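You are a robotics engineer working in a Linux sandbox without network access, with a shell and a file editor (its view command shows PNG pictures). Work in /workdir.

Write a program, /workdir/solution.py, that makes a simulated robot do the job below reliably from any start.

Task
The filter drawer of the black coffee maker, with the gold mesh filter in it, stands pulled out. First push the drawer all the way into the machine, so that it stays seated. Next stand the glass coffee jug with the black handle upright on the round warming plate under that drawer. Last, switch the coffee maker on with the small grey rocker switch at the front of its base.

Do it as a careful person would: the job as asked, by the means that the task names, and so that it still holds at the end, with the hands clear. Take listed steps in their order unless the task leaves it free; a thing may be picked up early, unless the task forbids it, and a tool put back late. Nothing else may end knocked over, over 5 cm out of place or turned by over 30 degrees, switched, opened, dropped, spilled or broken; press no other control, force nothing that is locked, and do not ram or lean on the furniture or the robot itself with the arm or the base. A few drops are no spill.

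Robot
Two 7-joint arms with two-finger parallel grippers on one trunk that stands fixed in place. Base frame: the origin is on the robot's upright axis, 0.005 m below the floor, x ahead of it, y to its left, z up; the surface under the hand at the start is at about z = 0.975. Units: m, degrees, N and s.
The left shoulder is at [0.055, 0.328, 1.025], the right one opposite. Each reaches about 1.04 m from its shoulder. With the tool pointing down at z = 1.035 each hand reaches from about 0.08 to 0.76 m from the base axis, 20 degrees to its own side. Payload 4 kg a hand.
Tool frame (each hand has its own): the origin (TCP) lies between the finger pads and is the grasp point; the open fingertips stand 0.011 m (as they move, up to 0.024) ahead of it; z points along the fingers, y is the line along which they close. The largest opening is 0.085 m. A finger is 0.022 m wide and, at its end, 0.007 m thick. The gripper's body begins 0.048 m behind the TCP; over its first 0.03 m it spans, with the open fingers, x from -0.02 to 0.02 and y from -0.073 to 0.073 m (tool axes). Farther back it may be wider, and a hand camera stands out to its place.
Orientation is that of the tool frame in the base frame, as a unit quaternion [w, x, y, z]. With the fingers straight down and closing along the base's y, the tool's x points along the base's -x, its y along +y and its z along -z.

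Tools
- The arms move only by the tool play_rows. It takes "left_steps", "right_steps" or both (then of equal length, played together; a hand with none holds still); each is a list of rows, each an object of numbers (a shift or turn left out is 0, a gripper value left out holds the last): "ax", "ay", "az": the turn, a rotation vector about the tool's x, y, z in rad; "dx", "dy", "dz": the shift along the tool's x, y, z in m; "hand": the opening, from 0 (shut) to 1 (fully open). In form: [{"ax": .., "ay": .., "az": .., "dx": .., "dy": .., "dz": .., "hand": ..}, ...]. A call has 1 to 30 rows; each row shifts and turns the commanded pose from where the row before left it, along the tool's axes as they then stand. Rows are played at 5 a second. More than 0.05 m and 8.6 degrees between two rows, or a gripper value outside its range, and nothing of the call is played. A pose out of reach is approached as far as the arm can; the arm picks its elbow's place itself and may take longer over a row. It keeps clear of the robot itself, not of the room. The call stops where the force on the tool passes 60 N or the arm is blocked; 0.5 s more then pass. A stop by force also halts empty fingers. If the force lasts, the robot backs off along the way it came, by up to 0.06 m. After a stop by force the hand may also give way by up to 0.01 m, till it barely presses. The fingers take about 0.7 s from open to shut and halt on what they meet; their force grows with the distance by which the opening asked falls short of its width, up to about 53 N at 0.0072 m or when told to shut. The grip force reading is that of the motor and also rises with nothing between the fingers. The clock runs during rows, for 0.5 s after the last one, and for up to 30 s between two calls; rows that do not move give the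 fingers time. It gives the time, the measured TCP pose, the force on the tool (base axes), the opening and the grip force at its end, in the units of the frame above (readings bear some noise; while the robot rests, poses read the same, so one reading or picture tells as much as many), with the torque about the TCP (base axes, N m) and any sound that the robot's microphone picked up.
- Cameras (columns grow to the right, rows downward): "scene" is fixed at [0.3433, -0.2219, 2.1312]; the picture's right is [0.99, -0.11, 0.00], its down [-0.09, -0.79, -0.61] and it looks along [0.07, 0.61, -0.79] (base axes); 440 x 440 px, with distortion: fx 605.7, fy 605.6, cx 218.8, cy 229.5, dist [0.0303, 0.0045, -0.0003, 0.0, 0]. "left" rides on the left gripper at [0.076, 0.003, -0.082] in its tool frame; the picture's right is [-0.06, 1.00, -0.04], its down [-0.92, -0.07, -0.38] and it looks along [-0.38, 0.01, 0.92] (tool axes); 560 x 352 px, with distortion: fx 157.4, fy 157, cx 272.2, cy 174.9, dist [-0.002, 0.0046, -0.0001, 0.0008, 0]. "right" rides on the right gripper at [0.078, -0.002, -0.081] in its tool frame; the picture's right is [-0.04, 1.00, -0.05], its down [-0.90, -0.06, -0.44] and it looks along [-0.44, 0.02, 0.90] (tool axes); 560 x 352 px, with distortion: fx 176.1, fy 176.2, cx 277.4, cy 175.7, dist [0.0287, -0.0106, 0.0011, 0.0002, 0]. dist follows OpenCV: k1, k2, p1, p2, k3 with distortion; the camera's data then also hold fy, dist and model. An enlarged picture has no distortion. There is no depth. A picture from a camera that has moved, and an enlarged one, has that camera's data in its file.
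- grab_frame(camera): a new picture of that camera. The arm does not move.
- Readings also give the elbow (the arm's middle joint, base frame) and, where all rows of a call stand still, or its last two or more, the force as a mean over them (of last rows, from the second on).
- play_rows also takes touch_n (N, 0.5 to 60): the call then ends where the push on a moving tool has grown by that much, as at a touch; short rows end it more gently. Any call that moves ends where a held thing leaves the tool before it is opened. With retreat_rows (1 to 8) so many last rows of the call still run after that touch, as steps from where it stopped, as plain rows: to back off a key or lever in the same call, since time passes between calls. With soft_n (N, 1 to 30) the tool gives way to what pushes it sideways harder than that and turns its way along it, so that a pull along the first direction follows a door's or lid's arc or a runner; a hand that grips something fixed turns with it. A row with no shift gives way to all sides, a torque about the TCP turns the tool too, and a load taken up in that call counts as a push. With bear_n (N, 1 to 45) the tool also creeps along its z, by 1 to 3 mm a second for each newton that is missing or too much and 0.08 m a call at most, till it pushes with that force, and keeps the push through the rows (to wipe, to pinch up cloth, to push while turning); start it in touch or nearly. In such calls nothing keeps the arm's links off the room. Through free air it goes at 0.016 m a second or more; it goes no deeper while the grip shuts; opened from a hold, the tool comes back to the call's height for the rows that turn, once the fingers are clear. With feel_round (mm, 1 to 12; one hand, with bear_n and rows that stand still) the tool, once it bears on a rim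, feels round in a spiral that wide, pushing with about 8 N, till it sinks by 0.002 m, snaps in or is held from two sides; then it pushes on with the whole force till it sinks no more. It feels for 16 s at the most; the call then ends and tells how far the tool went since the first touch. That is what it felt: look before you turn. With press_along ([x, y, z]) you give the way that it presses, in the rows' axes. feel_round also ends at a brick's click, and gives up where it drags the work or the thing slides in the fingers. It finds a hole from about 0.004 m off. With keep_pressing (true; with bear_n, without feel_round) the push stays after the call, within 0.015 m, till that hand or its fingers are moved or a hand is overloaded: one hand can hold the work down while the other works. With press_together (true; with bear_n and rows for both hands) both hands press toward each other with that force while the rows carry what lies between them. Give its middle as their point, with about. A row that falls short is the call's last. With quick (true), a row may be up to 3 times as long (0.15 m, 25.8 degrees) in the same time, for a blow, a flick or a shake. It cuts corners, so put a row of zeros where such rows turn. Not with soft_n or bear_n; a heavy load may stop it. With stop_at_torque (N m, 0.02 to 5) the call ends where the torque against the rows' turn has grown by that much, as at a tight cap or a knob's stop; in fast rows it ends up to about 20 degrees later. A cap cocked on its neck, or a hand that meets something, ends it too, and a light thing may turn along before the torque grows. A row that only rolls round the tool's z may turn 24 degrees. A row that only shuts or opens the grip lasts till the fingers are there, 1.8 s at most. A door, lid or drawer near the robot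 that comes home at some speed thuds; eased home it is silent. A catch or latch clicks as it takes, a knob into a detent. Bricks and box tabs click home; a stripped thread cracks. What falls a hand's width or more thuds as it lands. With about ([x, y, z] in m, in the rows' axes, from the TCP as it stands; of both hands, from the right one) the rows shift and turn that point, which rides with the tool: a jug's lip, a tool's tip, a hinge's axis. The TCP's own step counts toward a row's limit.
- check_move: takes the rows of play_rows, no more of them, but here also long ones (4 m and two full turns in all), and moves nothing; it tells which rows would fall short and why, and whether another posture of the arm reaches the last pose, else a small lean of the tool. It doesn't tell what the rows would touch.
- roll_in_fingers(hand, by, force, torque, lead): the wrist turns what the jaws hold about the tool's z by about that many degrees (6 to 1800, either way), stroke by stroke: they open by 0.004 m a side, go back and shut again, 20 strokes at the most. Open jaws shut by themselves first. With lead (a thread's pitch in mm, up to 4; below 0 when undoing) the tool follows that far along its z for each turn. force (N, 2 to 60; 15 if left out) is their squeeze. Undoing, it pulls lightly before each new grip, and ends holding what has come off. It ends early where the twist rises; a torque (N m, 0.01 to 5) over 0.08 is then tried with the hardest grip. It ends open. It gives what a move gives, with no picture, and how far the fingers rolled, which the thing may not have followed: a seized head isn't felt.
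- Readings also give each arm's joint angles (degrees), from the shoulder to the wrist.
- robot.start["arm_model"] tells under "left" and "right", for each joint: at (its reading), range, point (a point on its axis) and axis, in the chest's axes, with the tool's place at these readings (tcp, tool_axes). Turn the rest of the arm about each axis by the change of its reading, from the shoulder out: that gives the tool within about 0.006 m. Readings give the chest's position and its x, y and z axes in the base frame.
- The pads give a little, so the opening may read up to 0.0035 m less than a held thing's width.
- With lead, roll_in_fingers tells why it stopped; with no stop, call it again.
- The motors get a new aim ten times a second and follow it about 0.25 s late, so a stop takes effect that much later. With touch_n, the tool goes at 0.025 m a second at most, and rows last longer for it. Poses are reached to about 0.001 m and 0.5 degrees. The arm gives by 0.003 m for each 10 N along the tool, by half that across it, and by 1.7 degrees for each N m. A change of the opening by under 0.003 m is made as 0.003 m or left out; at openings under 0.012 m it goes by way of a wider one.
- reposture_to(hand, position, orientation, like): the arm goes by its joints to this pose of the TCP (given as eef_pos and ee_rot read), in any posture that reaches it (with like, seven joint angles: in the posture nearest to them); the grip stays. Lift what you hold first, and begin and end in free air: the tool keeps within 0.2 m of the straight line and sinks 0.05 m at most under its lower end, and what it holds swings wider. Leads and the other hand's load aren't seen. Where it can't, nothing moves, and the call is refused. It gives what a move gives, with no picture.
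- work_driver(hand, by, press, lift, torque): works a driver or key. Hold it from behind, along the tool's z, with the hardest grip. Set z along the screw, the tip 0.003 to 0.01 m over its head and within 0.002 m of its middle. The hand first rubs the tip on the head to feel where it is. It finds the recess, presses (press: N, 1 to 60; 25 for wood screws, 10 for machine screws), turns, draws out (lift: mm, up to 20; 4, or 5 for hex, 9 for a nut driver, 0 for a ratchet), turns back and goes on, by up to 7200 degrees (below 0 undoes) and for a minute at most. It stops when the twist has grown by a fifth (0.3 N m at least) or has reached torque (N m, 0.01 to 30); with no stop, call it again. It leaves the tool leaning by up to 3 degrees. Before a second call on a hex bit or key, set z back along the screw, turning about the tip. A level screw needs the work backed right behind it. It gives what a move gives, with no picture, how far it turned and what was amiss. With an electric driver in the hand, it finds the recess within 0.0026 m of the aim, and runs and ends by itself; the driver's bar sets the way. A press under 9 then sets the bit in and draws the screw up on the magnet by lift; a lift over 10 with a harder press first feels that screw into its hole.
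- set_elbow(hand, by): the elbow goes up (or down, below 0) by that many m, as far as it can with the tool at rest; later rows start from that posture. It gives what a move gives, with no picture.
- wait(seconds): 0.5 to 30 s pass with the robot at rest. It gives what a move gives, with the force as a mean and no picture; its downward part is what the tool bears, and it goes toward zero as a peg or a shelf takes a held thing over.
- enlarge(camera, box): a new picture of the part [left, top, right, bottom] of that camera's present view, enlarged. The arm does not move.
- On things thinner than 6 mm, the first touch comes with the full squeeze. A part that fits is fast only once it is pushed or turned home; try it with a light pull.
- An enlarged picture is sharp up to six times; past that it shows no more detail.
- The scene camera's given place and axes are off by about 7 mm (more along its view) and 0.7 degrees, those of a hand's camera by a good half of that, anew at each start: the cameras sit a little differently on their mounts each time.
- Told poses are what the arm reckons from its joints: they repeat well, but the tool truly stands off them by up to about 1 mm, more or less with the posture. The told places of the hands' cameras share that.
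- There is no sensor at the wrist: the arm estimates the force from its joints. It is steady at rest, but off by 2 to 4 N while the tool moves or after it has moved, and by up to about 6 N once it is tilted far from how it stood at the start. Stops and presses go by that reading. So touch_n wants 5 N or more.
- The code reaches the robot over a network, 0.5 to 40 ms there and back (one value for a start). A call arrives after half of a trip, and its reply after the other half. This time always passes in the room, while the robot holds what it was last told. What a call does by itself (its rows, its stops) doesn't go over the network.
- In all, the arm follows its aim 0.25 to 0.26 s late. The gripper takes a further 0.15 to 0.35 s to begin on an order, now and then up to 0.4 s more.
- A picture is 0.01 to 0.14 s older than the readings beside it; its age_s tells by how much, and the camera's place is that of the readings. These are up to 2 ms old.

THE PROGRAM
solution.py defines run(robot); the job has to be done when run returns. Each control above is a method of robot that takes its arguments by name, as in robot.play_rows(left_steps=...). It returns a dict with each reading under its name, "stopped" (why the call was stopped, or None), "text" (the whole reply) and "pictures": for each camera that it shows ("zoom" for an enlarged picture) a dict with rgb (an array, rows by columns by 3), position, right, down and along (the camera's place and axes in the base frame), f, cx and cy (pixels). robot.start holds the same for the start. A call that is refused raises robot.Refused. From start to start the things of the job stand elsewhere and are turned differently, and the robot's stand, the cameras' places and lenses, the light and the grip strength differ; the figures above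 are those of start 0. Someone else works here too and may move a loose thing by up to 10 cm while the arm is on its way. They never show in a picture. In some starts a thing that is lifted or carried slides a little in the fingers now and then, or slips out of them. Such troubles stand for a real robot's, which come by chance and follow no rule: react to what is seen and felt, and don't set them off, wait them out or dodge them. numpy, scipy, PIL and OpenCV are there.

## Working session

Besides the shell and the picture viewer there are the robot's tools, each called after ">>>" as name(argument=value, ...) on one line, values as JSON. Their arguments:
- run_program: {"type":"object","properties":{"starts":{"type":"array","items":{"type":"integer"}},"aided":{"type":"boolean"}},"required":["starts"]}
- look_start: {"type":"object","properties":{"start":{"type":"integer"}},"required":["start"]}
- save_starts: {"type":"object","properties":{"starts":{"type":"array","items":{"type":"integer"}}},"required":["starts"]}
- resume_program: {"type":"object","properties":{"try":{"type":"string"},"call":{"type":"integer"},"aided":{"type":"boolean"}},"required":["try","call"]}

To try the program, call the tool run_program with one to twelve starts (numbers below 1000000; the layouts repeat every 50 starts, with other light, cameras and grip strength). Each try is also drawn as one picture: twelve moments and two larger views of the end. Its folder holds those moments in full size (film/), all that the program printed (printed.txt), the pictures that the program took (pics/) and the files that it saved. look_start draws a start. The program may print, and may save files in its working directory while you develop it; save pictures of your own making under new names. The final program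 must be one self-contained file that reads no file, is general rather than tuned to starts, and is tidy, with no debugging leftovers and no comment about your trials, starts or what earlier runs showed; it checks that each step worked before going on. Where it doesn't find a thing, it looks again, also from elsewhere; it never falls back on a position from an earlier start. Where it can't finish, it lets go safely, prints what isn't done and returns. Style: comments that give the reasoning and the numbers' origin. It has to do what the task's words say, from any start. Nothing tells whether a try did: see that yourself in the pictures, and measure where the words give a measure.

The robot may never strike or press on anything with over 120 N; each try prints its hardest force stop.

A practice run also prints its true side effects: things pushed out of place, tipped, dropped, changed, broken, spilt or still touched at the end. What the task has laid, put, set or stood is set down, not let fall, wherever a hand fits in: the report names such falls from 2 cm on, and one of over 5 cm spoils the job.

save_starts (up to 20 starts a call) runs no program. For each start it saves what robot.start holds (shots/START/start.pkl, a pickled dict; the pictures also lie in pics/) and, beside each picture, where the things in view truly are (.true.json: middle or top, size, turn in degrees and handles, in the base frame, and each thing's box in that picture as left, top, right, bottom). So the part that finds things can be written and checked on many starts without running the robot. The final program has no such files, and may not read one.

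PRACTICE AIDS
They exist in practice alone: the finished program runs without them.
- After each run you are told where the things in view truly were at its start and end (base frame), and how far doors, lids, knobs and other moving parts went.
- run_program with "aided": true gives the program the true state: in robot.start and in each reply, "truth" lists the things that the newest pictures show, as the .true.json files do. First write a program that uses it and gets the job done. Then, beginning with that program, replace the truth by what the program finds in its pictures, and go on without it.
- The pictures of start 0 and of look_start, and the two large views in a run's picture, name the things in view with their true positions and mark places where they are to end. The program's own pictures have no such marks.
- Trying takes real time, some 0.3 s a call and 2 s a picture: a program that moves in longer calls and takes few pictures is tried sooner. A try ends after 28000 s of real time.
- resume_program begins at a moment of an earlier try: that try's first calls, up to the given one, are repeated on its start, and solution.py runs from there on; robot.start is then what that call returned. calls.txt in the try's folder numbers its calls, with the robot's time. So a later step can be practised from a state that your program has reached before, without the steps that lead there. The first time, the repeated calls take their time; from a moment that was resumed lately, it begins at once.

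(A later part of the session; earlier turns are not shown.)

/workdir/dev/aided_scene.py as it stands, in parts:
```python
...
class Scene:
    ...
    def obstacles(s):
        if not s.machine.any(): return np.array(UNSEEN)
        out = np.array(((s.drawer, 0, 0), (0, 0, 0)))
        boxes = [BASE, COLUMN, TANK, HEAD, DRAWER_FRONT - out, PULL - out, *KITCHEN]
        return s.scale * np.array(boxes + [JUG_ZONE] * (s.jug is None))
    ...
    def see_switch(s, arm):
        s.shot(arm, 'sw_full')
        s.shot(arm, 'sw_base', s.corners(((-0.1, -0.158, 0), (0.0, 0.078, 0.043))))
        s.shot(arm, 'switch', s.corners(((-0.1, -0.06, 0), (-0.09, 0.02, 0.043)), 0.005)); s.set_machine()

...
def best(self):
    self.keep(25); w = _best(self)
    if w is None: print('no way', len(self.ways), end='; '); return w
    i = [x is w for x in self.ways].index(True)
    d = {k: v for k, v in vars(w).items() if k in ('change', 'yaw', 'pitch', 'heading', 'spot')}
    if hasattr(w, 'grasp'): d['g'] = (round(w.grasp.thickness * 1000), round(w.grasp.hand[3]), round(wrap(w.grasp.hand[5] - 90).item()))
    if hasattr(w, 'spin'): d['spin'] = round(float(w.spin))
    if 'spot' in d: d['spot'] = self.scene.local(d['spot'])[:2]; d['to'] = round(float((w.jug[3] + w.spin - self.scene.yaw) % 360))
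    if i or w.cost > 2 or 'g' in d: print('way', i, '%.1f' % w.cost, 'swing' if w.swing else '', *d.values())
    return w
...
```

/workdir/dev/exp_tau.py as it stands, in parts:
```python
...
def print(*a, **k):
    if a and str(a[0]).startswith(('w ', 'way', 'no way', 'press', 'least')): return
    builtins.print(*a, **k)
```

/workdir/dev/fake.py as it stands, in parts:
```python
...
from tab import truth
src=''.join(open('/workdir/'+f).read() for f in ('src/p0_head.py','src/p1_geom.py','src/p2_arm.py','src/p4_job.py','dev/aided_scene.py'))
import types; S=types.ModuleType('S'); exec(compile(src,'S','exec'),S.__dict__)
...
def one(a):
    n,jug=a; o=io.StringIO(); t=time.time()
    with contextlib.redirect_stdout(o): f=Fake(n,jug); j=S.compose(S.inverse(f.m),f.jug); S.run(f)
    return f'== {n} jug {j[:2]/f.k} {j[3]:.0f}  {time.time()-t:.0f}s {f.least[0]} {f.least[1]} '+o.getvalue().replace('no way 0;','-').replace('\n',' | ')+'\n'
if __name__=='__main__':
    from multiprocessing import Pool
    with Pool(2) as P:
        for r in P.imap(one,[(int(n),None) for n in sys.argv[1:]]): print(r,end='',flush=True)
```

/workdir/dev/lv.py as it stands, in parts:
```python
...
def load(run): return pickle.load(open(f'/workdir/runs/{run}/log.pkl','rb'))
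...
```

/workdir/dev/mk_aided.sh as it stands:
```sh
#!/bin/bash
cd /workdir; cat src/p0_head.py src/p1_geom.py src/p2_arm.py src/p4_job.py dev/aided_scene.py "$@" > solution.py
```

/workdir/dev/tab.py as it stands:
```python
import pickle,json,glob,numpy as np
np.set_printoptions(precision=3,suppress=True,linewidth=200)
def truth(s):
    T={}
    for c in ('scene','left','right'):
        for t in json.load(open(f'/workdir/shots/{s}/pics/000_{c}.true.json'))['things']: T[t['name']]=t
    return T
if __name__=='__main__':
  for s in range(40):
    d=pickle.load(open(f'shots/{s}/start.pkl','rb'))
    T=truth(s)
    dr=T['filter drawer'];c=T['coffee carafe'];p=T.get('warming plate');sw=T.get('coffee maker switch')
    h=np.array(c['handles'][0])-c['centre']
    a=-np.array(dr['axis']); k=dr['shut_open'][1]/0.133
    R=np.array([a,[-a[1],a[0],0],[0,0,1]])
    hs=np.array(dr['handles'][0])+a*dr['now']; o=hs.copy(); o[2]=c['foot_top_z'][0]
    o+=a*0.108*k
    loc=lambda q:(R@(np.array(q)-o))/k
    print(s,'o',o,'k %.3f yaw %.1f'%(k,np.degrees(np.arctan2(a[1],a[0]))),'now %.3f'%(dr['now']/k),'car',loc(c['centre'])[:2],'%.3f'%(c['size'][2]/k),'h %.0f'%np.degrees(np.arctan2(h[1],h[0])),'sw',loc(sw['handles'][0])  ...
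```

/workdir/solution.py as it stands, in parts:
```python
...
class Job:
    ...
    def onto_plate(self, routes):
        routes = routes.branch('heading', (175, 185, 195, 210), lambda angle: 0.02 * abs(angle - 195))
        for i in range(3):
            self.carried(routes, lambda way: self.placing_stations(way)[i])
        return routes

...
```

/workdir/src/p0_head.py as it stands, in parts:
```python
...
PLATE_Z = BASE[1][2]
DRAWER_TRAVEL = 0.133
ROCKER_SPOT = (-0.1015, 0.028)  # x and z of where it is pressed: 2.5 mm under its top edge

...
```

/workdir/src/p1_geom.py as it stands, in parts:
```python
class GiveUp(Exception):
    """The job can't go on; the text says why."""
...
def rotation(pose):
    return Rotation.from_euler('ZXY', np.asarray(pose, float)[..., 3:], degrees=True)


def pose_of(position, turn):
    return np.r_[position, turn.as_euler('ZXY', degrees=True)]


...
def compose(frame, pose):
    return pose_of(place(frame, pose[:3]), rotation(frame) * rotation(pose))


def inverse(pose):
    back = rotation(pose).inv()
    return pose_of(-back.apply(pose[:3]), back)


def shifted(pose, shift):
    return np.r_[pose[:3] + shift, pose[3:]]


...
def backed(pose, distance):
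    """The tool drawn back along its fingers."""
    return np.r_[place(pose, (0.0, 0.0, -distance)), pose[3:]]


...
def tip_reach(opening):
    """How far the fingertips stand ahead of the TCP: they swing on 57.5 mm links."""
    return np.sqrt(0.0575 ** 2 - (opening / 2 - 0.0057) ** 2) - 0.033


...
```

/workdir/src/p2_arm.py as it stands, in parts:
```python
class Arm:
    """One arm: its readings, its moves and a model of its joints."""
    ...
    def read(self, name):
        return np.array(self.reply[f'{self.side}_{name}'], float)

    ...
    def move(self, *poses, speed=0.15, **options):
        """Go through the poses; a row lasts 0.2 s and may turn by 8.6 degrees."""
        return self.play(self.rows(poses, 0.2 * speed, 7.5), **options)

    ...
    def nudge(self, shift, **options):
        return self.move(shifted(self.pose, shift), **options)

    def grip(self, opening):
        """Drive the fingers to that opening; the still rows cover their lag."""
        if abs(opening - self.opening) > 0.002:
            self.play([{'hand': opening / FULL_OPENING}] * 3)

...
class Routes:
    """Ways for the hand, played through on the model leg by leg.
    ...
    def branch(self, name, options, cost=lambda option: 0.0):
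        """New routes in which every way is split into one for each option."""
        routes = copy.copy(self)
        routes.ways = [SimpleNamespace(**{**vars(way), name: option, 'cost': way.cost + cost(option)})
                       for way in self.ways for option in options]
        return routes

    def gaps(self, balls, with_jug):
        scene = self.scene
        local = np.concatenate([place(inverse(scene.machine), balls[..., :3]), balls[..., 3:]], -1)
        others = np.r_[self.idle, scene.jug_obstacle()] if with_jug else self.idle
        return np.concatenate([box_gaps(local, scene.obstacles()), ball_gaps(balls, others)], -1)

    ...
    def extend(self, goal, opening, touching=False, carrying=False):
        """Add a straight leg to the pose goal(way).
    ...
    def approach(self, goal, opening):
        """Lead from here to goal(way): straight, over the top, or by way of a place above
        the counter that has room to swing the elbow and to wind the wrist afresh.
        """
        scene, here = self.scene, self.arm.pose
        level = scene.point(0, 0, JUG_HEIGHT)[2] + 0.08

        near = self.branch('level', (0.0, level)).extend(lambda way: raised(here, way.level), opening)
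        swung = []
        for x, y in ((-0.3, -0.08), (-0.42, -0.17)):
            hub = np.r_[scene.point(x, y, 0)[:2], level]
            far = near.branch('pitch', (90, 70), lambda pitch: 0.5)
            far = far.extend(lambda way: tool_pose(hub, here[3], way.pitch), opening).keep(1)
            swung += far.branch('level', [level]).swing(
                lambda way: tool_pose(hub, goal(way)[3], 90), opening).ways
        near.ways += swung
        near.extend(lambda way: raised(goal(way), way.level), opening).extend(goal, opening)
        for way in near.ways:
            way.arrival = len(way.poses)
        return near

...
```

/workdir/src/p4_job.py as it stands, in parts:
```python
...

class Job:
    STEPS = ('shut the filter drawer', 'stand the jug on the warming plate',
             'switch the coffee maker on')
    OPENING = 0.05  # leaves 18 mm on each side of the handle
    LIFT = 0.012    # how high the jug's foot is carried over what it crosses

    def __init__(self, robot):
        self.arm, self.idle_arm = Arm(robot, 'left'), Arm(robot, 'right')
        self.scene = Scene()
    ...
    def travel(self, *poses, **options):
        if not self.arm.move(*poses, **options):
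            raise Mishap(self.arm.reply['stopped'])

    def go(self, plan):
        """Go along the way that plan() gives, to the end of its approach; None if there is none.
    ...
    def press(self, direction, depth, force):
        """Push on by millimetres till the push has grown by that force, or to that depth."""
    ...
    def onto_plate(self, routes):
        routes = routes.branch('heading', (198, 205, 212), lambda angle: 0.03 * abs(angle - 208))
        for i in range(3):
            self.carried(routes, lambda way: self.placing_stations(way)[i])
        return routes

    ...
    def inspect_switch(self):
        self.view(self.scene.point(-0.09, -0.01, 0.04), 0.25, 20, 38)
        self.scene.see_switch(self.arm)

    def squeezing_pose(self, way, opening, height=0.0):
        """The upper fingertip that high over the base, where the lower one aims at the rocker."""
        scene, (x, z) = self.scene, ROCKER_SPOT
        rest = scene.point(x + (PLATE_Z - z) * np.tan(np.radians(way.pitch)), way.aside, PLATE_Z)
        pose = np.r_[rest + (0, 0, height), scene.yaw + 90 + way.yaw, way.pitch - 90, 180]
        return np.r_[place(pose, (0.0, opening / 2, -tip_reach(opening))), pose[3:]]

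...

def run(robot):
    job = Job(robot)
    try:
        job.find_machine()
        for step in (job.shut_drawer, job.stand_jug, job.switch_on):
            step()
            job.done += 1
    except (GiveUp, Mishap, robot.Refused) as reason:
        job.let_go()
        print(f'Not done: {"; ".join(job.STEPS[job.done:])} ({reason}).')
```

```bash
cd /workdir && sed -i "s/far = near.branch('pitch', (90, 70), lambda pitch: 0.5)/far = near.branch('steep', (90, 70), lambda pitch: 0.5)/; s/tool_pose(hub, here\[3\], way.pitch)/tool_pose(hub, here[3], way.steep)/" src/p2_arm.py && cat > dev/fk.sh <<'E'
#!/bin/bash
cd /workdir; OMP_NUM_THREADS=1 timeout 400 python3 dev/fake.py "$@" > /tmp/f.txt;  sed 's/way 0 //g; s/Not done:[^(]*/ND/' /tmp/f.txt | cut -c1-230
E
chmod +x dev/fk.sh; dev/fk.sh $(seq 0 39)
```

```text
== 0 jug [-0.327  0.045] -27  3s 0.027 [15, 1] - 2.8 swing [-0.33  0.01] (14, 0, 90) -123 210 | 2.5  205 (14, 180, 39) | 
== 1 jug [-0.248 -0.072] -169  6s 0.024 [12, 5] - 1.0  [-0.18 -0.05] (12, 180, 90) -16 175 | - 0.6  [-0.18 -0.05] (12, 180, 90) 0 175 | - 0.6  [-0.18 -0.05] (12, 180, 90) 0 175 | - 0.6  [-0.18 -0.05] (12, 180, 90) 0 175 | - 0.6  [
== 2 jug [-0.373 -0.022] 10  11s 0.031 [10, 2] - 1.4  [-0.33 -0.02] (14, 0, 90) -175 195 | - 0.5  [-0.33 -0.02] (14, 0, 90) 0 195 | - 0.5  [-0.33 -0.02] (14, 0, 90) 0 195 | - 0.5  [-0.33 -0.02] (14, 0, 90) 0 195 | - 0.5  [-0.33 -0
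== 3 jug [-0.327  0.002] 165  8s 0.03 [12, 5] - 3.9  [-0.22 -0.05] (6, 150, 90) 10 175 | - 0.6  [-0.22 -0.05] (13, 180, 90) 0 175 | - 0.6  [-0.22 -0.05] (13, 180, 90) 0 175 | - 0.6  [-0.22 -0.05] (13, 180, 90) 0 175 | - 0.6  [-0.2
== 4 jug [-0.364 -0.051] -27  3s 0.027 [15, 1] - 1.9 swing [-0.33 -0.02] (14, 0, 90) -123 210 | 3.5  205 (14, 180, 39) | 
== 5 jug [-0.357 -0.01 ] 119  5s 0.008 [7, 0] - 2.3 swing 0 45 | - 9.5  [-0.18 -0.02] (6, 150, 90) 56 175 | - 1.4  [-0.18 -0.02] (13, 180, 90) 0 175 | - 1.3  [-0.18 -0.02] (13, 180, 90) 0 175 | - 1.3  [-0.18 -0.02] (13, 180, 90) 0
== 6 jug [-0.34   0.039] -142  2s 0.005 [18, 3] 2.4  | - 2.7 swing [-0.22  0.01] (12, 0, 90) -8 210 | 4.7  205 (12, 180, 39) | 2.6  52 0 | 
== 7 jug [-0.294  0.014] -117  9s 0.032 [10, 2] - 2.4 swing [-0.27  0.01] (12, 0, 90) -33 210 | - 0.6  [-0.27  0.01] (12, 0, 90) 0 210 | - 0.6  [-0.27  0.01] (12, 0, 90) 0 210 | - 0.6  [-0.27  0.01] (12, 0, 90) 0 210 | - 0.6  [-0.
== 8 jug [-0.201 -0.041] 153  3s 0.018 [8, 5] - 0.9  [-0.22 -0.02] (14, 180, 90) 22 175 | 1.7  205 (14, 180, 30) | - ND(the hand has no way to the switch). | 
== 9 jug [-0.346  0.018] -85  3s 0.027 [15, 1] - 1.2  [-0.33  0.01] (14, 0, 90) -80 195 | 2.5  205 (14, 180, 39) | 
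== 10 jug [-0.167  0.022] -104  5s 0.01 [18, 0] - 7.8  [-0.22 -0.02] (6, 120, 65) -46 210 | - 1.6 swing [-0.18  0.01] (12, 0, 90) 0 210 | - 0.6  [-0.18  0.01] (12, 0, 90) 0 210 | - 0.6  [-0.18  0.01] (12, 0, 90) 0 210 | - 0.6  [-0
== 11 jug [-0.214 -0.066] 9  4s 0.009 [12, 5] - 18.1  [-0.33 -0.02] (7, 330, 90) -109 260 | - 0.9  [-0.33 -0.02] (14, 0, 90) -50 210 | 3.7  205 (14, 180, 39) | 
== 12 jug [-0.351  0.012] -65  5s 0.014 [7, 0] 2.9  | - 7.6  [-0.22 -0.02] (6, 420, 90) -85 210 | - 0.9  [-0.18  0.01] (12, 0, 90) 0 210 | - 0.6  [-0.18  0.01] (12, 0, 90) 0 210 | - 0.6  [-0.18  0.01] (12, 0, 90) 0 210 | - 0.6  [-
== 13 jug [-0.264  0.002] 15  10s 0.022 [18, 0] - 4.9  [-0.33 -0.02] (14, 0, 70) -200 175 | - 0.6  [-0.33 -0.02] (14, 0, 90) 0 175 | - 0.5  [-0.33 -0.02] (14, 0, 90) 0 175 | - 0.5  [-0.33 -0.02] (14, 0, 90) 0 175 | - 0.5  [-0.33 -
== 14 jug [-0.242  0.014] 21  6s 0.009 [7, 0] - 19.3  [-0.22  0.01] (6, 330, 90) -61 320 | - 16.5  [-0.22  0.01] (6, 390, 90) -60 260 | - 1.0  [-0.22  0.01] (12, 0, 90) -50 210 | - 0.6  [-0.22  0.01] (12, 0, 90) 0 210 | - 0.6  [-0
== 15 jug [-0.213 -0.029] 137  2s 0.019 [18, 0] - 4.0  [-0.22 -0.02] (7, 150, 90) 38 175 | 2.1  205 (14, 180, 39) | - ND(the hand has no way to the switch). | 
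== 16 jug [-0.386  0.026] -66  2s 0.031 [10, 2] - 20.3  [-0.18 -0.02] (6, 420, 65) -9 285 | - - ND(the hand has no way to take the jug). | 
== 17 jug [-0.2   -0.028] 73  6s 0.006 [23, 0] - 2.0 swing (0.0, 0, 0) | - 7.2  [-0.18 -0.05] (6, -30, 90) 102 175 | - 1.2  [-0.18 -0.05] (13, 0, 90) 0 175 | - 0.9  [-0.18 -0.05] (13, 0, 90) 0 175 | - 0.9  [-0.18 -0.05] (13, 0, 90
== 18 jug [-0.304 -0.006] 27  3s 0.01 [23, 0] - 6.1  [-0.33 -0.05] (7, 180, 90) 148 175 | 2.0  205 (14, 180, 39) | - ND(the hand has no way to the switch). | 
== 19 jug [-0.218 -0.01 ] 116  2s 0.015 [12, 5] - 4.2  [-0.22 -0.05] (6, 180, 90) 59 175 | 5.4 swing 198 (12, 180, 45) | 2.1  52 0 | 
== 20 jug [-0.222 -0.062] 116  7s 0.017 [18, 2] - 4.6  [-0.18 -0.05] (6, 150, 90) 59 175 | - 0.7  [-0.18 -0.05] (13, 180, 90) 0 175 | - 0.6  [-0.18 -0.05] (13, 180, 90) 0 175 | - 0.6  [-0.18 -0.05] (13, 180, 90) 0 175 | - 0.6  [-0
== 21 jug [-0.239 -0.01 ] -18  9s 0.018 [23, 0] - - 4.9  [-0.27 -0.05] (6, 90, 90) 193 175 | - 1.0  [-0.27 -0.05] (13, 0, 90) 0 175 | - 0.6  [-0.27 -0.05] (13, 0, 90) 0 175 | - 0.6  [-0.27 -0.05] (13, 0, 90) 0 175 | - 0.6  [-0.27 
== 22 jug [-0.365 -0.047] 40  3s 0.01 [14, 5] - 2.2  [-0.33 -0.05] (13, 0, 90) -190 210 | 3.9  205 (13, 180, 39) | 3.2  52 0 | 
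== 23 jug [-0.295  0.014] 166  9s 0.026 [18, 0] - 3.8  [-0.27  0.01] (6, 180, 90) 19 185 | - 0.6  [-0.27  0.01] (13, 180, 90) 0 185 | - 0.6  [-0.27  0.01] (13, 180, 90) 0 185 | - 0.6  [-0.27  0.01] (13, 180, 90) 0 185 | - 0.6  [-0
== 24 jug [-0.273 -0.032] -100  5s 0.014 [7, 0] - 6.9  [-0.18 -0.02] (6, 420, 90) -50 210 | - 2.0 swing [-0.18  0.01] (12, 0, 90) 0 210 | - 1.0  [-0.18  0.01] (12, 0, 90) 0 210 | - 1.0  [-0.18  0.01] (12, 0, 90) 0 210 | - 1.0  [-0
== 25 jug [-0.219 -0.003] 172  9s 0.03 [18, 0] - 1.9 swing [-0.22 -0.02] (14, 0, 90) 3 175 | - 0.5  [-0.22 -0.02] (14, 0, 90) 0 175 | - 0.5  [-0.22 -0.02] (14, 0, 90) 0 175 | - 0.5  [-0.22 -0.02] (14, 0, 90) 0 175 | - 0.5  [-0.22 
== 26 jug [-0.292  0.015] -90  3s 0.018 [23, 0] - 2.5 swing [-0.27  0.01] (12, 0, 90) -60 210 | 4.4  205 (12, 180, 39) | 
== 27 jug [-0.296 -0.035] 34  8s 0.005 [18, 0] - 5.7  [-0.27 -0.02] (13, 0, 90) -184 210 | - 0.6  [-0.27  0.01] (13, 0, 90) 0 210 | - 0.6  [-0.27  0.01] (13, 0, 90) 0 210 | - 0.6  [-0.27  0.01] (13, 0, 90) 0 210 | - 0.6  [-0.27  0
== 28 jug [-0.249 -0.057] -17  4s 0.007 [18, 0] - 5.6  [-0.27 -0.02] (13, 0, 70) -133 210 | - 0.7  [-0.27  0.01] (13, 0, 90) 0 210 | 5.1  205 (13, 180, 39) | 3.2  52 0 | 
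== 29 jug [-0.241  0.012] -35  5s 0.003 [18, 2] - 2.2  (0.0, 30, 0) | 3.0  (0.0, -30, 12) | - 9.4  [-0.22 -0.02] (6, 420, 90) -115 210 | - 1.3  [-0.18  0.01] (13, 0, 90) 0 210 | - 1.3 swing [-0.18  0.01] (13, 0, 90) 0 210 | - 0.6 
== 30 jug [-0.366 -0.017] 98  9s 0.013 [23, 0] - - 2.3  [-0.27 -0.05] (13, 0, 70) 77 175 | - 0.6  [-0.27 -0.05] (13, 0, 90) 0 175 | - 0.6  [-0.27 -0.05] (13, 0, 90) 0 175 | - 0.6  [-0.27 -0.05] (13, 0, 90) 0 175 | - 0.6  [-0.27 -0
== 31 jug [-0.221 -0.045] 102  3s 0.018 [8, 5] - 4.2  [-0.22 -0.05] (7, 150, 90) 73 175 | 1.8  205 (14, 180, 30) | - ND(the hand has no way to the switch). | 
== 32 jug [-0.312 -0.002] -39  4s 0.005 [7, 0] - 19.4  [-0.18 -0.02] (6, 360, 90) -36 285 | - 18.0  [-0.18 -0.02] (6, 390, 90) -60 225 | - 2.1  [-0.18 -0.02] (13, 0, 90) -50 175 | - 1.7  [-0.18 -0.02] (13, 0, 90) 0 175 | - 1.7  [-
== 33 jug [-0.315  0.034] 6  8s 0.007 [7, 0] - 6.8  [-0.27 -0.05] (6, 180, 90) 169 175 | - 0.6  [-0.27 -0.05] (12, 180, 90) 0 175 | - 0.6  [-0.27 -0.05] (12, 180, 90) 0 175 | - 0.6  [-0.27 -0.05] (12, 180, 90) 0 175 | - 0.6  [-0.2
== 34 jug [-0.258 -0.05 ] 169  7s 0.03 [10, 2] - 1.2  [-0.18 -0.05] (13, 180, 70) 6 175 | - 0.6  [-0.18 -0.05] (13, 180, 45) 0 175 | - 0.6  [-0.18 -0.05] (13, 180, 45) 0 175 | - 0.6  [-0.18 -0.05] (13, 180, 45) 0 175 | - 0.6  [-0.
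== 35 jug [-0.219 -0.046] 96  5s 0.007 [7, 5] - 17.7  [-0.18 -0.05] (6, 270, 65) 29 125 | - 4.3  [-0.18 -0.05] (6, 120, 90) 50 175 | - 0.8  [-0.18 -0.05] (13, 180, 90) 0 175 | - 0.6  [-0.18 -0.05] (13, 180, 90) 0 175 | - 0.6  [-0.
== 36 jug [-0.353 -0.028] -56  7s 0.019 [7, 0] - 5.3  [-0.22 -0.02] (6, 420, 90) -94 210 | - 0.8  [-0.22  0.01] (13, 0, 90) 0 210 | - 0.6  [-0.22  0.01] (13, 0, 90) 0 210 | - 0.6  [-0.22  0.01] (13, 0, 90) 0 210 | - 0.6  [-0.22  0
== 37 jug [-0.349  0.013] -106  2s -0.007 [18, 0] 2.7  (0.0, 15, -24) | - 2.1  [-0.33  0.01] (14, 180, 70) -44 210 | 1.6  205 (14, 180, 30) | - ND(the hand has no way to the switch). | 
== 38 jug [-0.212  0.048] 168  2s 0.024 [18, 0] - 4.9  [-0.22 -0.02] (7, 180, 90) 7 175 | 2.4  205 (14, 180, 39) | - ND(the hand has no way to the switch). | 
== 39 jug [-0.212  0.016] 64  5s 0.003 [18, 2] - 21.3  [-0.22 -0.02] (6, 300, 65) 1 65 | - 8.7  [-0.22 -0.02] (6, 210, 90) 110 175 | - 0.7  [-0.18 -0.05] (13, 180, 90) 0 175 | - 0.6  [-0.18 -0.05] (13, 180, 90) 0 175 | - 0.6  [-0.
```

```bash
cd /workdir && cat > dev/why.py <<'E'
import sys,collections; sys.path.insert(0,'/workdir/dev')
import fake; from fake import *
OB=['BASE','COLUMN','TANK','HEAD','DRAWER','PULL','wall','counter','cabinet','cabhandle','mat','potlid','ornam','rack']
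REST=['body']*3+['wrist']*3+['camera']*2+['module']*2+['plug']*2+['knuckle']*6+['wristj']+['fore']*4+['elbow']+['upper']*3
C=collections.Counter(); last={}
def gauge(self,balls_now,with_jug):
    allowance=np.maximum(0.0,2*self.LEAST_GAP-self.gaps(balls_now,with_jug))
    def f(balls):
        g=self.gaps(balls,with_jug)+allowance; n=g.shape[1]; nb=len(self.scene.obstacles())
        names=REST if n==len(REST) else ['tip']*12+REST if n==len(REST)+12 else ['jug']*n
        for r,ok in zip(g,last['ok'] if len(last.get('ok',()))==len(g) else [True]*len(g)):
            if ok and r.min()<self.LEAST_GAP:
                i,j=np.unravel_index(r.argmin(),r.shape); C[len(self.ways[0].poses) if self.ways else 0,names[i],OB[j] if j<len(OB) else 'zone' if j<nb else 'idle' if j<nb+len(self.idle) else 'JUG']+=1
        return g.min((1,2))
    return f
S.Routes.gauge=gauge
_f=S.Arm.follow
def follow(self,j,p,limited=True):
    q,ok=_f(self,j,p,limited); last['ok']=ok if limited else ()
    if limited:
        for x in q[~ok]: C['reach',tuple(int(i)+1 for i in np.flatnonzero(np.abs(x-self.limits).min(0)<0.01))]+=1
    return q,ok
S.Arm.follow=follow
name=sys.argv[1]; _p=getattr(S.Job,name)
def p(self,*a):
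    C.clear(); w=_p(self,*a)
    if w is None:
        j=S.compose(S.inverse(self.scene.machine),self.scene.jug) if self.scene.jug is not None else np.zeros(6)
        last['msg']=(j[:2]/self.scene.scale,round(j[3]),'k %.2f'%self.scene.scale,self.scene.machine[:4],np.degrees(self.arm.joints).round(),C.most_common(9))
    return w
setattr(S.Job,name,p)
for n in sys.argv[2:]:
    last.pop('msg',0); one(fake.case(n)); print(n,*last.get('msg',()))
E
cat >> dev/fake.py <<'E'
E
python3 - <<'E'
p='/workdir/dev/fake.py'; s=open(p).read()
s=s.replace("if __name__=='__main__':","""def case(n):
    n=int(n)
    if n<40: return n,None
    r=np.random.default_rng(n)
    while True:
        j=np.array([r.uniform(-0.39,-0.17),r.uniform(-0.08,0.048),r.uniform(-180,180)]); h=j[:2]+0.115*np.array([np.cos(np.radians(j[2])),np.sin(np.radians(j[2]))])
        if h[1]<0.12 and h[0]<-0.094 and h[1]>-0.18: return n%40,j
if __name__=='__main__':""").replace("[(int(n),None) for n in sys.argv[1:]]","[case(n) for n in sys.argv[1:]]")
open(p,'w').write(s)
E
export OMP_NUM_THREADS=1; python3 dev/why.py plan_placing 1 2 7 13 25 & python3 dev/why.py plan_switching 8 37; wait; python3 -c "
import pickle; print(pickle.load(open('/workdir/shots/0/start.pkl','rb'))['arm_model']['left']['range'])"
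```

```text
8 [0. 0.] -155 k 1.01 [0.71  0.443 0.988 0.573] [-117.  -34.  -68.   94.  -48.   68. -151.] [(('reach', (6, 7)), 17), ((2, 'knuckle', 'PULL'), 13), ((3, 'elbow', 'wall'), 7), ((2, 'upper', 'potlid'), 7), ((3, 'wristj', 'wall'), 1), ((3, 'knuckle', 'potlid'), 1)]
37 [ 0. -0.] -155 k 1.00 [  0.976  -0.235   0.977 -39.289] [  5.  50. -50.  28.  57.  79. 149.] [(('reach', (4,)), 36), (('reach', (6,)), 12), (('reach', (4, 7)), 12)]
1 [-0.18 -0.05] 175 k 0.89 [0.691 0.522 0.849 4.004] [-162.  -26. -119.   89.  -23.   79. -134.] [(('reach', (5,)), 10), (('reach', (7,)), 8), ((3, 'elbow', 'idle'), 6), ((4, 'elbow', 'wall'), 5), (('reach', (4,)), 4), ((3, 'wristj', 'idle'), 2), ((2, 'elbow', 'wall'), 2), (('reach', (4, 5)), 2), (('reach', ()), 2)]
2 [-0.33 -0.02] -165 k 0.99 [ 0.767  0.384  0.959 -5.143] [-146.    1. -133.   88.    0.   92.    3.] [((10, 'plug', 'PULL'), 14), (('reach', (1, 6)), 8), ((2, 'elbow', 'wall'), 8), ((10, 'knuckle', 'HEAD'), 7), ((2, 'tip', 'JUG'), 2), ((3, 'tip', 'potlid'), 1)]
7 [-0.27  0.01] -150 k 0.89 [ 0.787  0.424  0.855 -4.574] [-40.  22. -40.  87.  15.  76. -27.] [((8, 'plug', 'PULL'), 19), ((8, 'knuckle', 'HEAD'), 14), ((2, 'wristj', 'cabinet'), 8), ((3, 'elbow', 'wall'), 8), (('reach', ()), 3), (('reach', (4,)), 2), ((2, 'elbow', 'wall'), 2), (('reach', (1, 5)), 2), (('reach', (1,)), 2)]
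13 [-0.33 -0.02] 175 k 1.01 [ 0.775  0.444  0.984 -1.718] [-30.   1.  -9.  81.   0.  98.  28.] [(('reach', (6,)), 16), ((10, 'plug', 'PULL'), 12), ((2, 'elbow', 'wall'), 7), ((10, 'knuckle', 'HEAD'), 6), (('reach', (1, 7)), 3), ((2, 'tip', 'JUG'), 2)]
25 [-0.22 -0.02] 175 k 0.98 [ 0.727  0.422  0.97  -0.   ] [-46.  13. -45.  75.   9.  96.   8.] [(('reach', (6,)), 16), ((10, 'plug', 'PULL'), 8), ((2, 'elbow', 'wall'), 7), ((10, 'knuckle', 'HEAD'), 4), (('reach', (1, 7)), 3), ((2, 'tip', 'JUG'), 2), ((3, 'elbow', 'wall'), 1)]
[[-175.0, 175.0], [-126.0, 126.0], [-175.0, 175.0], [2.0, 145.0], [-175.0, 175.0], [-117.0, 117.0], [-175.0, 175.0]]
```

```bash
cd /workdir && python3 - <<'E'
p='src/p4_job.py'; s=open(p).read()
a=s.index("    def squeezing_pose"); b=s.index("def run(robot)")
s=s[:a]+'''    def squeezing_pose(self, way, wider, height=0.0):
        """The upper fingertip that high over its foothold, the lower one that far off the rocker."""
        squeeze = way.squeeze
        opening = squeeze.opening + wider
        pose = shifted(squeeze.pose, (0, 0, height) - squeeze.closing * opening / 2)
        return compose(self.scene.machine, backed(pose, tip_reach(opening)))

    def plan_switching(self):
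        routes = self.routes().branch('squeeze', squeezes(self.scene.scale), lambda option: option.cost)
        routes = routes.approach(lambda way: backed(self.squeezing_pose(way, 0.008, 0.005), 0.04), 0.045)
        return routes.extend(lambda way: self.squeezing_pose(way, 0.008), 0.04, touching=True).best()

    def switch_on(self):
        scene, arm = self.scene, self.arm
        self.inspect_switch()
        for _ in range(3):
            arm.grip(0.045)
            way = self.go(self.plan_switching)
            if way is None:
                raise GiveUp('the hand has no way to the switch')
            arm.grip(way.squeeze.opening + 0.008)
            scene.see_switch(arm)
            for _ in range(2):
                self.travel(self.squeezing_pose(way, 0.008, 0.005), touch_n=10)
            self.press((0, 0, -1), 0.016, 25)
            for wider in (0.004, 0.0, -0.004, -0.008):
                arm.grip(way.squeeze.opening + wider)
                arm.nudge(0.002 * rotation(scene.machine).apply(way.squeeze.closing))
            arm.grip(way.squeeze.opening - 0.004)
            arm.nudge((0, 0, 0.008))
            arm.move(backed(arm.pose, 0.05))
            self.inspect_switch()
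            if scene.rocker > 8:
                return
        raise GiveUp('the rocker does not go over')


'''+s[b:]
s=s.replace("class Job:",'''def squeezes(scale):
    """Ways to span the base's front edge, one fingertip on the base and one on the rocker."""
    found = []
    for yaw, pitch, roll in itertools.product((-15, 0, 15, 30), (47, 53, 59), (60, 75, 105, 120)):
        for side in (-1, 1):
            turn = Rotation.from_euler('ZYZ', (yaw, 90 + pitch, side * roll), degrees=True)
            across, closing, _ = turn.as_matrix().T
            closing = closing * np.sign(closing[2])         # from the lower finger to the upper
            leading = 0.011 * across * np.sign(across[0])   # the corner that meets the rocker
            hanging = -0.011 * across * np.sign(across[2])  # the corner that meets the base
            spot = scale * np.array(ROCKER_SPOT)
            opening = (scale * PLATE_Z - (spot - leading + hanging)[2]) / closing[2]
            upper_tip = spot - leading + opening * closing
            if -0.086 < (upper_tip + hanging)[0] / scale < -0.075 and closing[0] > 0.6:
                found.append(SimpleNamespace(pose=pose_of(upper_tip, turn), closing=closing,
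                                             opening=opening, cost=2 * closing[1] ** 2))
    return found


class Job:''')
s=s.replace("routes.branch('heading', (198, 205, 212), lambda angle: 0.03 * abs(angle - 208))","routes.branch('heading', (175, 185, 195, 210), lambda angle: 0.02 * abs(angle - 195))")
open(p,'w').write(s)
p='src/p0_head.py'; s=open(p).read()
s=s.replace("ROCKER_SPOT = (-0.1015, 0.028)  # x and z of where","ROCKER_SPOT = (-0.1015, 0.0, 0.028)  # where")
open(p,'w').write(s)
p='dev/aided_scene.py'; s=open(p).read()
s=s.replace("    if hasattr(w, 'spin')","    if hasattr(w, 'squeeze'): d['g'] = (np.round(w.squeeze.pose[3:]), w.squeeze.closing.round(2), round(w.squeeze.opening * 1e3))\n    if hasattr(w, 'spin')")
open(p,'w').write(s)
E
dev/fk.sh $(seq 0 39) >/dev/null; sed 's/way 0 //g; s/Not done:[^(]*/ND/' /tmp/f.txt | awk -F'|' '{print substr($1,1,6), $(NF-1)}' | paste - - | cut -c1-200
```

```text
== 0 j  1.9  (array([ 110.,  -41., -166.]), array([0.71, 0.26, 0.66]), 29) 	== 1 j  - ND(the hand has no way to the switch). 
== 2 j  2.3  (array([ 110.,  -41., -166.]), array([0.71, 0.26, 0.66]), 28) 	== 3 j  - ND(the hand has no way to the switch). 
== 4 j  2.1  (array([ 110.,  -41., -166.]), array([0.71, 0.26, 0.66]), 29) 	== 5 j  - ND(the hand has no way to the switch). 
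== 6 j  - ND(the hand has no way to the switch). 	== 7 j  - ND(the hand has no way to the switch). 
== 8 j  3.5  (array([-52.,  36., 155.]), array([0.63, 0.5 , 0.59]), 38) 	== 9 j  1.9  (array([ 110.,  -41., -166.]), array([0.71, 0.26, 0.66]), 28) 
== 10   - ND(the hand has no way to the switch). 	== 11   - ND(the hand has no way to the switch). 
== 12   - ND(the hand has no way to the switch). 	== 13   3.4  (array([-52.,  36., 155.]), array([0.63, 0.5 , 0.59]), 38) 
== 14   - ND(the hand has no way to the switch). 	== 15   4.0  (array([-52.,  36., 155.]), array([0.63, 0.5 , 0.59]), 38) 
== 16   - - ND(the hand has no way to take the jug). 	== 17   - ND(the hand has no way to the switch). 
== 18   3.5  (array([-52.,  36., 155.]), array([0.63, 0.5 , 0.59]), 38) 	== 19   - ND(the hand has no way to the switch). 
== 20   - ND(the hand has no way to the switch). 	== 21   ND(the jug could not be brought onto the plate). 
== 22   - ND(the hand has no way to the switch). 	== 23   - ND(the hand has no way to the switch). 
== 24   - ND(the hand has no way to the switch). 	== 25   - ND(the hand has no way to the switch). 
== 26   - ND(the hand has no way to the switch). 	== 27   - ND(the hand has no way to the switch). 
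== 28   - ND(the hand has no way to the switch). 	== 29   - ND(the hand has no way to the switch). 
== 30   - ND(the hand has no way to the switch). 	== 31   3.5  (array([-52.,  36., 155.]), array([0.63, 0.5 , 0.59]), 38) 
== 32   - ND(the hand has no way to the switch). 	== 33   - ND(the hand has no way to the switch). 
== 34   - ND(the hand has no way to the switch). 	== 35   - ND(the hand has no way to the switch). 
== 36   - ND(the hand has no way to the switch). 	== 37   - ND(the hand has no way to the switch). 
== 38   - ND(the hand has no way to the switch). 	== 39   - ND(the hand has no way to the switch). 
```

```bash
cd /workdir && dev/mk_aided.sh; export OMP_NUM_THREADS=1; python3 dev/why.py plan_switching 1 6 22 25 37
```

```text
1 [ 0. -0.] -175 k 0.89 [0.691 0.522 0.849 4.004] [  53.   27.   91.  118.  -55.   37. -136.] [((2, 'elbow', 'idle'), 43), ((2, 'knuckle', 'PULL'), 32), ((2, 'camera', 'wall'), 20), ((2, 'tip', 'JUG'), 13), ((3, 'wristj', 'wall'), 7), ((2, 'knuckle', 'JUG'), 6), ((4, 'knuckle', 'JUG'), 3), ((2, 'module', 'wall'), 2), ((3, 'elbow', 'idle'), 1)]
6 [ 0. -0.] -165 k 0.88 [0.718 0.481 0.857 5.143] [-36.  12. -37. 111.  41.  33. 126.] [((2, 'elbow', 'wall'), 63), ((2, 'camera', 'wall'), 21), ((2, 'knuckle', 'PULL'), 20), ((2, 'tip', 'JUG'), 16), ((2, 'knuckle', 'JUG'), 2), ((3, 'tip', 'JUG'), 2), ((2, 'elbow', 'idle'), 1), ((2, 'wristj', 'wall'), 1), ((3, 'knuckle', 'PULL'), 1)]
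22 [0. 0.] -165 k 0.92 [ 0.806  0.355  0.892 -3.434] [-17.  21. -35.  93.  41.  45. 127.] [((2, 'elbow', 'wall'), 65), ((2, 'knuckle', 'PULL'), 44), ((2, 'tip', 'JUG'), 18), ((3, 'elbow', 'wall'), 3), ((2, 'knuckle', 'JUG'), 3), ((3, 'tip', 'JUG'), 2)]
25 [ 0. -0.] -175 k 0.98 [ 0.727  0.422  0.97  -0.   ] [-114.  -18.  -91.   94.  -21.   51. -175.] [((2, 'knuckle', 'PULL'), 41), (('reach', (6, 7)), 32), ((2, 'knuckle', 'JUG'), 12), ((2, 'tip', 'JUG'), 11), ((2, 'camera', 'wall'), 10), (('reach', (7,)), 8), ((2, 'elbow', 'potlid'), 8), ((3, 'wristj', 'wall'), 7), ((4, 'knuckle', 'JUG'), 2)]
37 [0. 0.] -165 k 1.00 [  0.976  -0.235   0.977 -39.289] [  5.  51. -52.  28.  58.  80. 149.] [(('reach', (4,)), 194), (('reach', (6,)), 54), (('reach', (4, 7)), 17), (('reach', (7,)), 5)]
```

>>> run_program(starts=[13,0], aided=true)

```text
start 13: the program ran to its end; ended at 158 s after 166 calls; force stops 0; side effects: none; picture: runs/018_start13/film.png
truly, at the start (base frame, m): filter drawer middle [0.621, 0.448, 1.241], slid to 0.1286 (shut 0.0, open 0.134); coffee carafe middle [0.533, 0.459, 1.058], turned 103.0 degrees; coffee maker switch middle [0.679, 0.446, 1.004], turned to -12.0 degrees (shut -12.0, open 12.0); floral pot lid middle [0.536, 0.141, 1.094], turned -92.0 degrees; dishwasher latch middle [0.338, -0.329, 0.862], slid to 0.0 (shut 0.0, open 0.059); glass turntable plate middle [0.544, -0.104, 1.058], turned -92.0 degrees; glass turntable plate middle [0.544, -0.1, 1.047], turned -92.0 degrees; mesh coffee filter middle [0.644, 0.448, 1.257], turned -92.0 degrees; plastic bowl lid middle [0.727, -0.402, 1.126], turned 88.0 degrees; dishwasher stop button middle [0.313, -0.244, 0.784], slid to -0.0 (shut 0.0, open 0.003); dishwasher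 hot wash button middle [0.314, -0.208, 0.784], slid to -0.0 (shut 0.0, open 0.003); dish rack middle [0.702, -0.521, 1.062], turned -92.0 degrees; dishwasher heated dry button middle [0.315, -0.171, 0.784], slid to -0.0 (shut 0.0, open 0.003); round storage lid middle [0.664, -0.592, 1.077], turned -92.0 degrees; baking sheet middle [0.548, -0.001, 1.027], turned -90.0 degrees; baking sheet middle [0.546, 0.009, 1.001], turned -94.0 degrees
truly, at the end (base frame, m): filter drawer middle [0.75, 0.444, 1.241], slid to 0.0 (shut 0.0, open 0.134); coffee carafe middle [0.752, 0.442, 1.101], turned -87.0 degrees; coffee maker switch middle [0.68, 0.447, 1.004], turned to -12.0 degrees (shut -12.0, open 12.0); water tank middle [0.774, 0.319, 1.128], turned -92.0 degrees; coffee maker middle [0.81, 0.404, 1.165], turned -92.0 degrees; dishwasher latch middle [0.338, -0.329, 0.862], slid to 0.0 (shut 0.0, open 0.059); floral pot lid middle [0.536, 0.141, 1.094], turned -92.0 degrees; glass turntable plate middle [0.544, -0.104, 1.058], turned -92.0 degrees; glass turntable plate middle [0.544, -0.1, 1.047], turned -92.0 degrees; little wooden sign middle [0.816, 0.162, 1.075], turned -92.0 degrees; plastic bowl lid middle [0.727, -0.402, 1.126], turned 88.0 degrees; dishwasher stop button middle [0.313, -0.244, 0.784], slid to -0.0 (shut 0.0, open 0.003); dishwasher hot wash button middle [0.314, -0.208, 0.784], slid to -0.0 (shut 0.0, open 0.003); vase of yellow flowers middle [0.901, 0.163, 1.131], turned -92.0 degrees; dish rack middle [0.702, -0.521, 1.062], turned -92.0 degrees; dishwasher heated dry button middle [0.315, -0.171, 0.784], slid to -0.0 (shut 0.0, open 0.003)
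truly, parts that move: filter drawer slides from 0 (shut) to 134 (open) mm: 128.6 at the start, -0 to 128.6 on the way, 0 at the end; coffee maker switch turns from -12 (shut) to 12 (open) degrees: -12 at the start, -12 to -12 on the way, -12 at the end; dishwasher latch slides from 0 (shut) to 59 (open) mm: 0 at the start, 0 to 0 on the way, 0 at the end; dishwasher stop button slides from 0 (shut) to 3 (open) mm: -0 at the start, -0 to -0 on the way, -0 at the end; dishwasher hot wash button slides from 0 (shut) to 3 (open) mm: -0 at the start, -0 to -0 on the way, -0 at the end; dishwasher heated dry button slides from 0 (shut) to 3 (open) mm: -0 at the start, -0 to -0 on the way, -0 at the end; towel drawer slides from 0 (shut) to 407 (open) mm: 0 at the start, 0 to 0 on the way, 0 at the end
press 9 [3.7 4.  6.4]
no way 0; way 0 2.9  [-0.33 -0.02] (14, 0, 70) -200 175
Trying again: the jug has been moved
no way 0; way 0 1.5  [-0.33 -0.02] (14, 0, 90) -165 210
w 14.9 36N tilt 0 z 12; w 14.9 36N tilt 3 z 5; press 4 [2.7 3.1 4.7]
way 0 3.3 swing 185 (14, 180, 45)
STOP stopped in row 8 (left hand): the arm was blocked (upper arm on something outside); the co
Trying again: stopped in row 8 (left hand): the arm was blocked (upper arm on something outside); the commanded pose is now the measured one
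way 0 3.7 swing 185 (14, 180, 45)
w 14.9 36N tilt 0 z 12; w 14.9 36N tilt 0 z 56; press 6 [0.7 2.1 4. ]
no way 0; Not done: switch the coffee maker on (the hand has no way to the switch).
least link gap 0.005

start 0: the program ran to its end; ended at 168 s after 183 calls; force stops 0; side effects: none; picture: runs/018_start0/film.png
truly, at the start (base frame, m): filter drawer middle [0.543, 0.438, 1.231], slid to 0.114 (shut 0.0, open 0.133); coffee carafe middle [0.377, 0.472, 1.05], turned 63.0 degrees; warming plate top [0.683, 0.438, 1.018], turned -90.0 degrees; coffee maker switch middle [0.587, 0.438, 0.996], turned to -12.0 degrees (shut -12.0, open 12.0); floral pot lid middle [0.455, 0.136, 1.085], turned -90.0 degrees; mesh coffee filter middle [0.566, 0.438, 1.246], turned -90.0 degrees; glass turntable plate middle [0.471, -0.109, 1.047], turned -90.0 degrees; glass turntable plate middle [0.471, -0.105, 1.036], turned -90.0 degrees; plastic bowl lid middle [0.661, -0.4, 1.116], turned 90.0 degrees; stemless wine glass middle [0.66, -0.27, 1.038], turned -90.0 degrees; water tank middle [0.685, 0.315, 1.119], turned -90.0 degrees; dish rack middle [0.64, -0.518, 1.054], turned -90.0 degrees; round storage lid middle [0.606, -0.59, 1.068], turned -90.0 degrees; wooden drain board middle [0.646, -0.516, 0.981], turned -90.0 degrees; baking sheet middle [0.471, -0.008, 1.016], turned -89.0 degrees; drying mat middle [0.497, -0.026, 0.978], turned -90.0 degrees
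truly, at the end (base frame, m): filter drawer middle [0.657, 0.438, 1.231], slid to 0.0 (shut 0.0, open 0.133); coffee carafe middle [0.659, 0.433, 1.092], turned -75.0 degrees; warming plate top [0.683, 0.438, 1.018], turned -90.0 degrees; coffee maker switch middle [0.587, 0.439, 0.997], turned to 12.0 degrees (shut -12.0, open 12.0); water tank middle [0.685, 0.315, 1.119], turned -90.0 degrees; coffee maker middle [0.717, 0.4, 1.156], turned -90.0 degrees; glass turntable plate middle [0.471, -0.109, 1.047], turned -90.0 degrees; glass turntable plate middle [0.471, -0.105, 1.036], turned -90.0 degrees; floral pot lid middle [0.455, 0.136, 1.085], turned -90.0 degrees; plastic bowl lid middle [0.661, -0.4, 1.116], turned 90.0 degrees; stemless wine glass middle [0.66, -0.27, 1.038], turned -90.0 degrees; little wooden sign middle [0.732, 0.161, 1.078], turned -90.0 degrees; dish rack middle [0.64, -0.518, 1.054], turned -90.0 degrees; round storage lid middle [0.606, -0.59, 1.068], turned -90.0 degrees; wooden drain board middle [0.646, -0.516, 0.981], turned -90.0 degrees; baking sheet middle [0.471, -0.008, 1.016], turned -89.0 degrees
truly, parts that move: filter drawer slides from 0 (shut) to 133 (open) mm: 114 at the start, -0 to 114 on the way, 0 at the end; coffee maker switch turns from -12 (shut) to 12 (open) degrees: -12 at the start, -12 to 12 on the way, 12 at the end
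press 8 [1.2 2.6 6.3]
no way 0; way 0 2.8 swing [-0.33  0.01] (14, 0, 90) -123 210
w 14.5 53N tilt 1 z 11; w 14.5 53N tilt 5 z -2; press 8 [2.3 2.4 5.1]
way 0 2.2  195 (14, 180, 39)
w 14.5 53N tilt 0 z 12; w 14.5 53N tilt 4 z 44; press 8 [1.6 2.2 4.1]
way 0 2.1  (array([ 110.,  -41., -166.]), array([0.71, 0.26, 0.66]), 29)
press 16 [6.5 7.9 9.3]
STOP stopped in row 3 (left hand): the held thing left the tool; the commanded pose is now the 
least link gap 0.034
```

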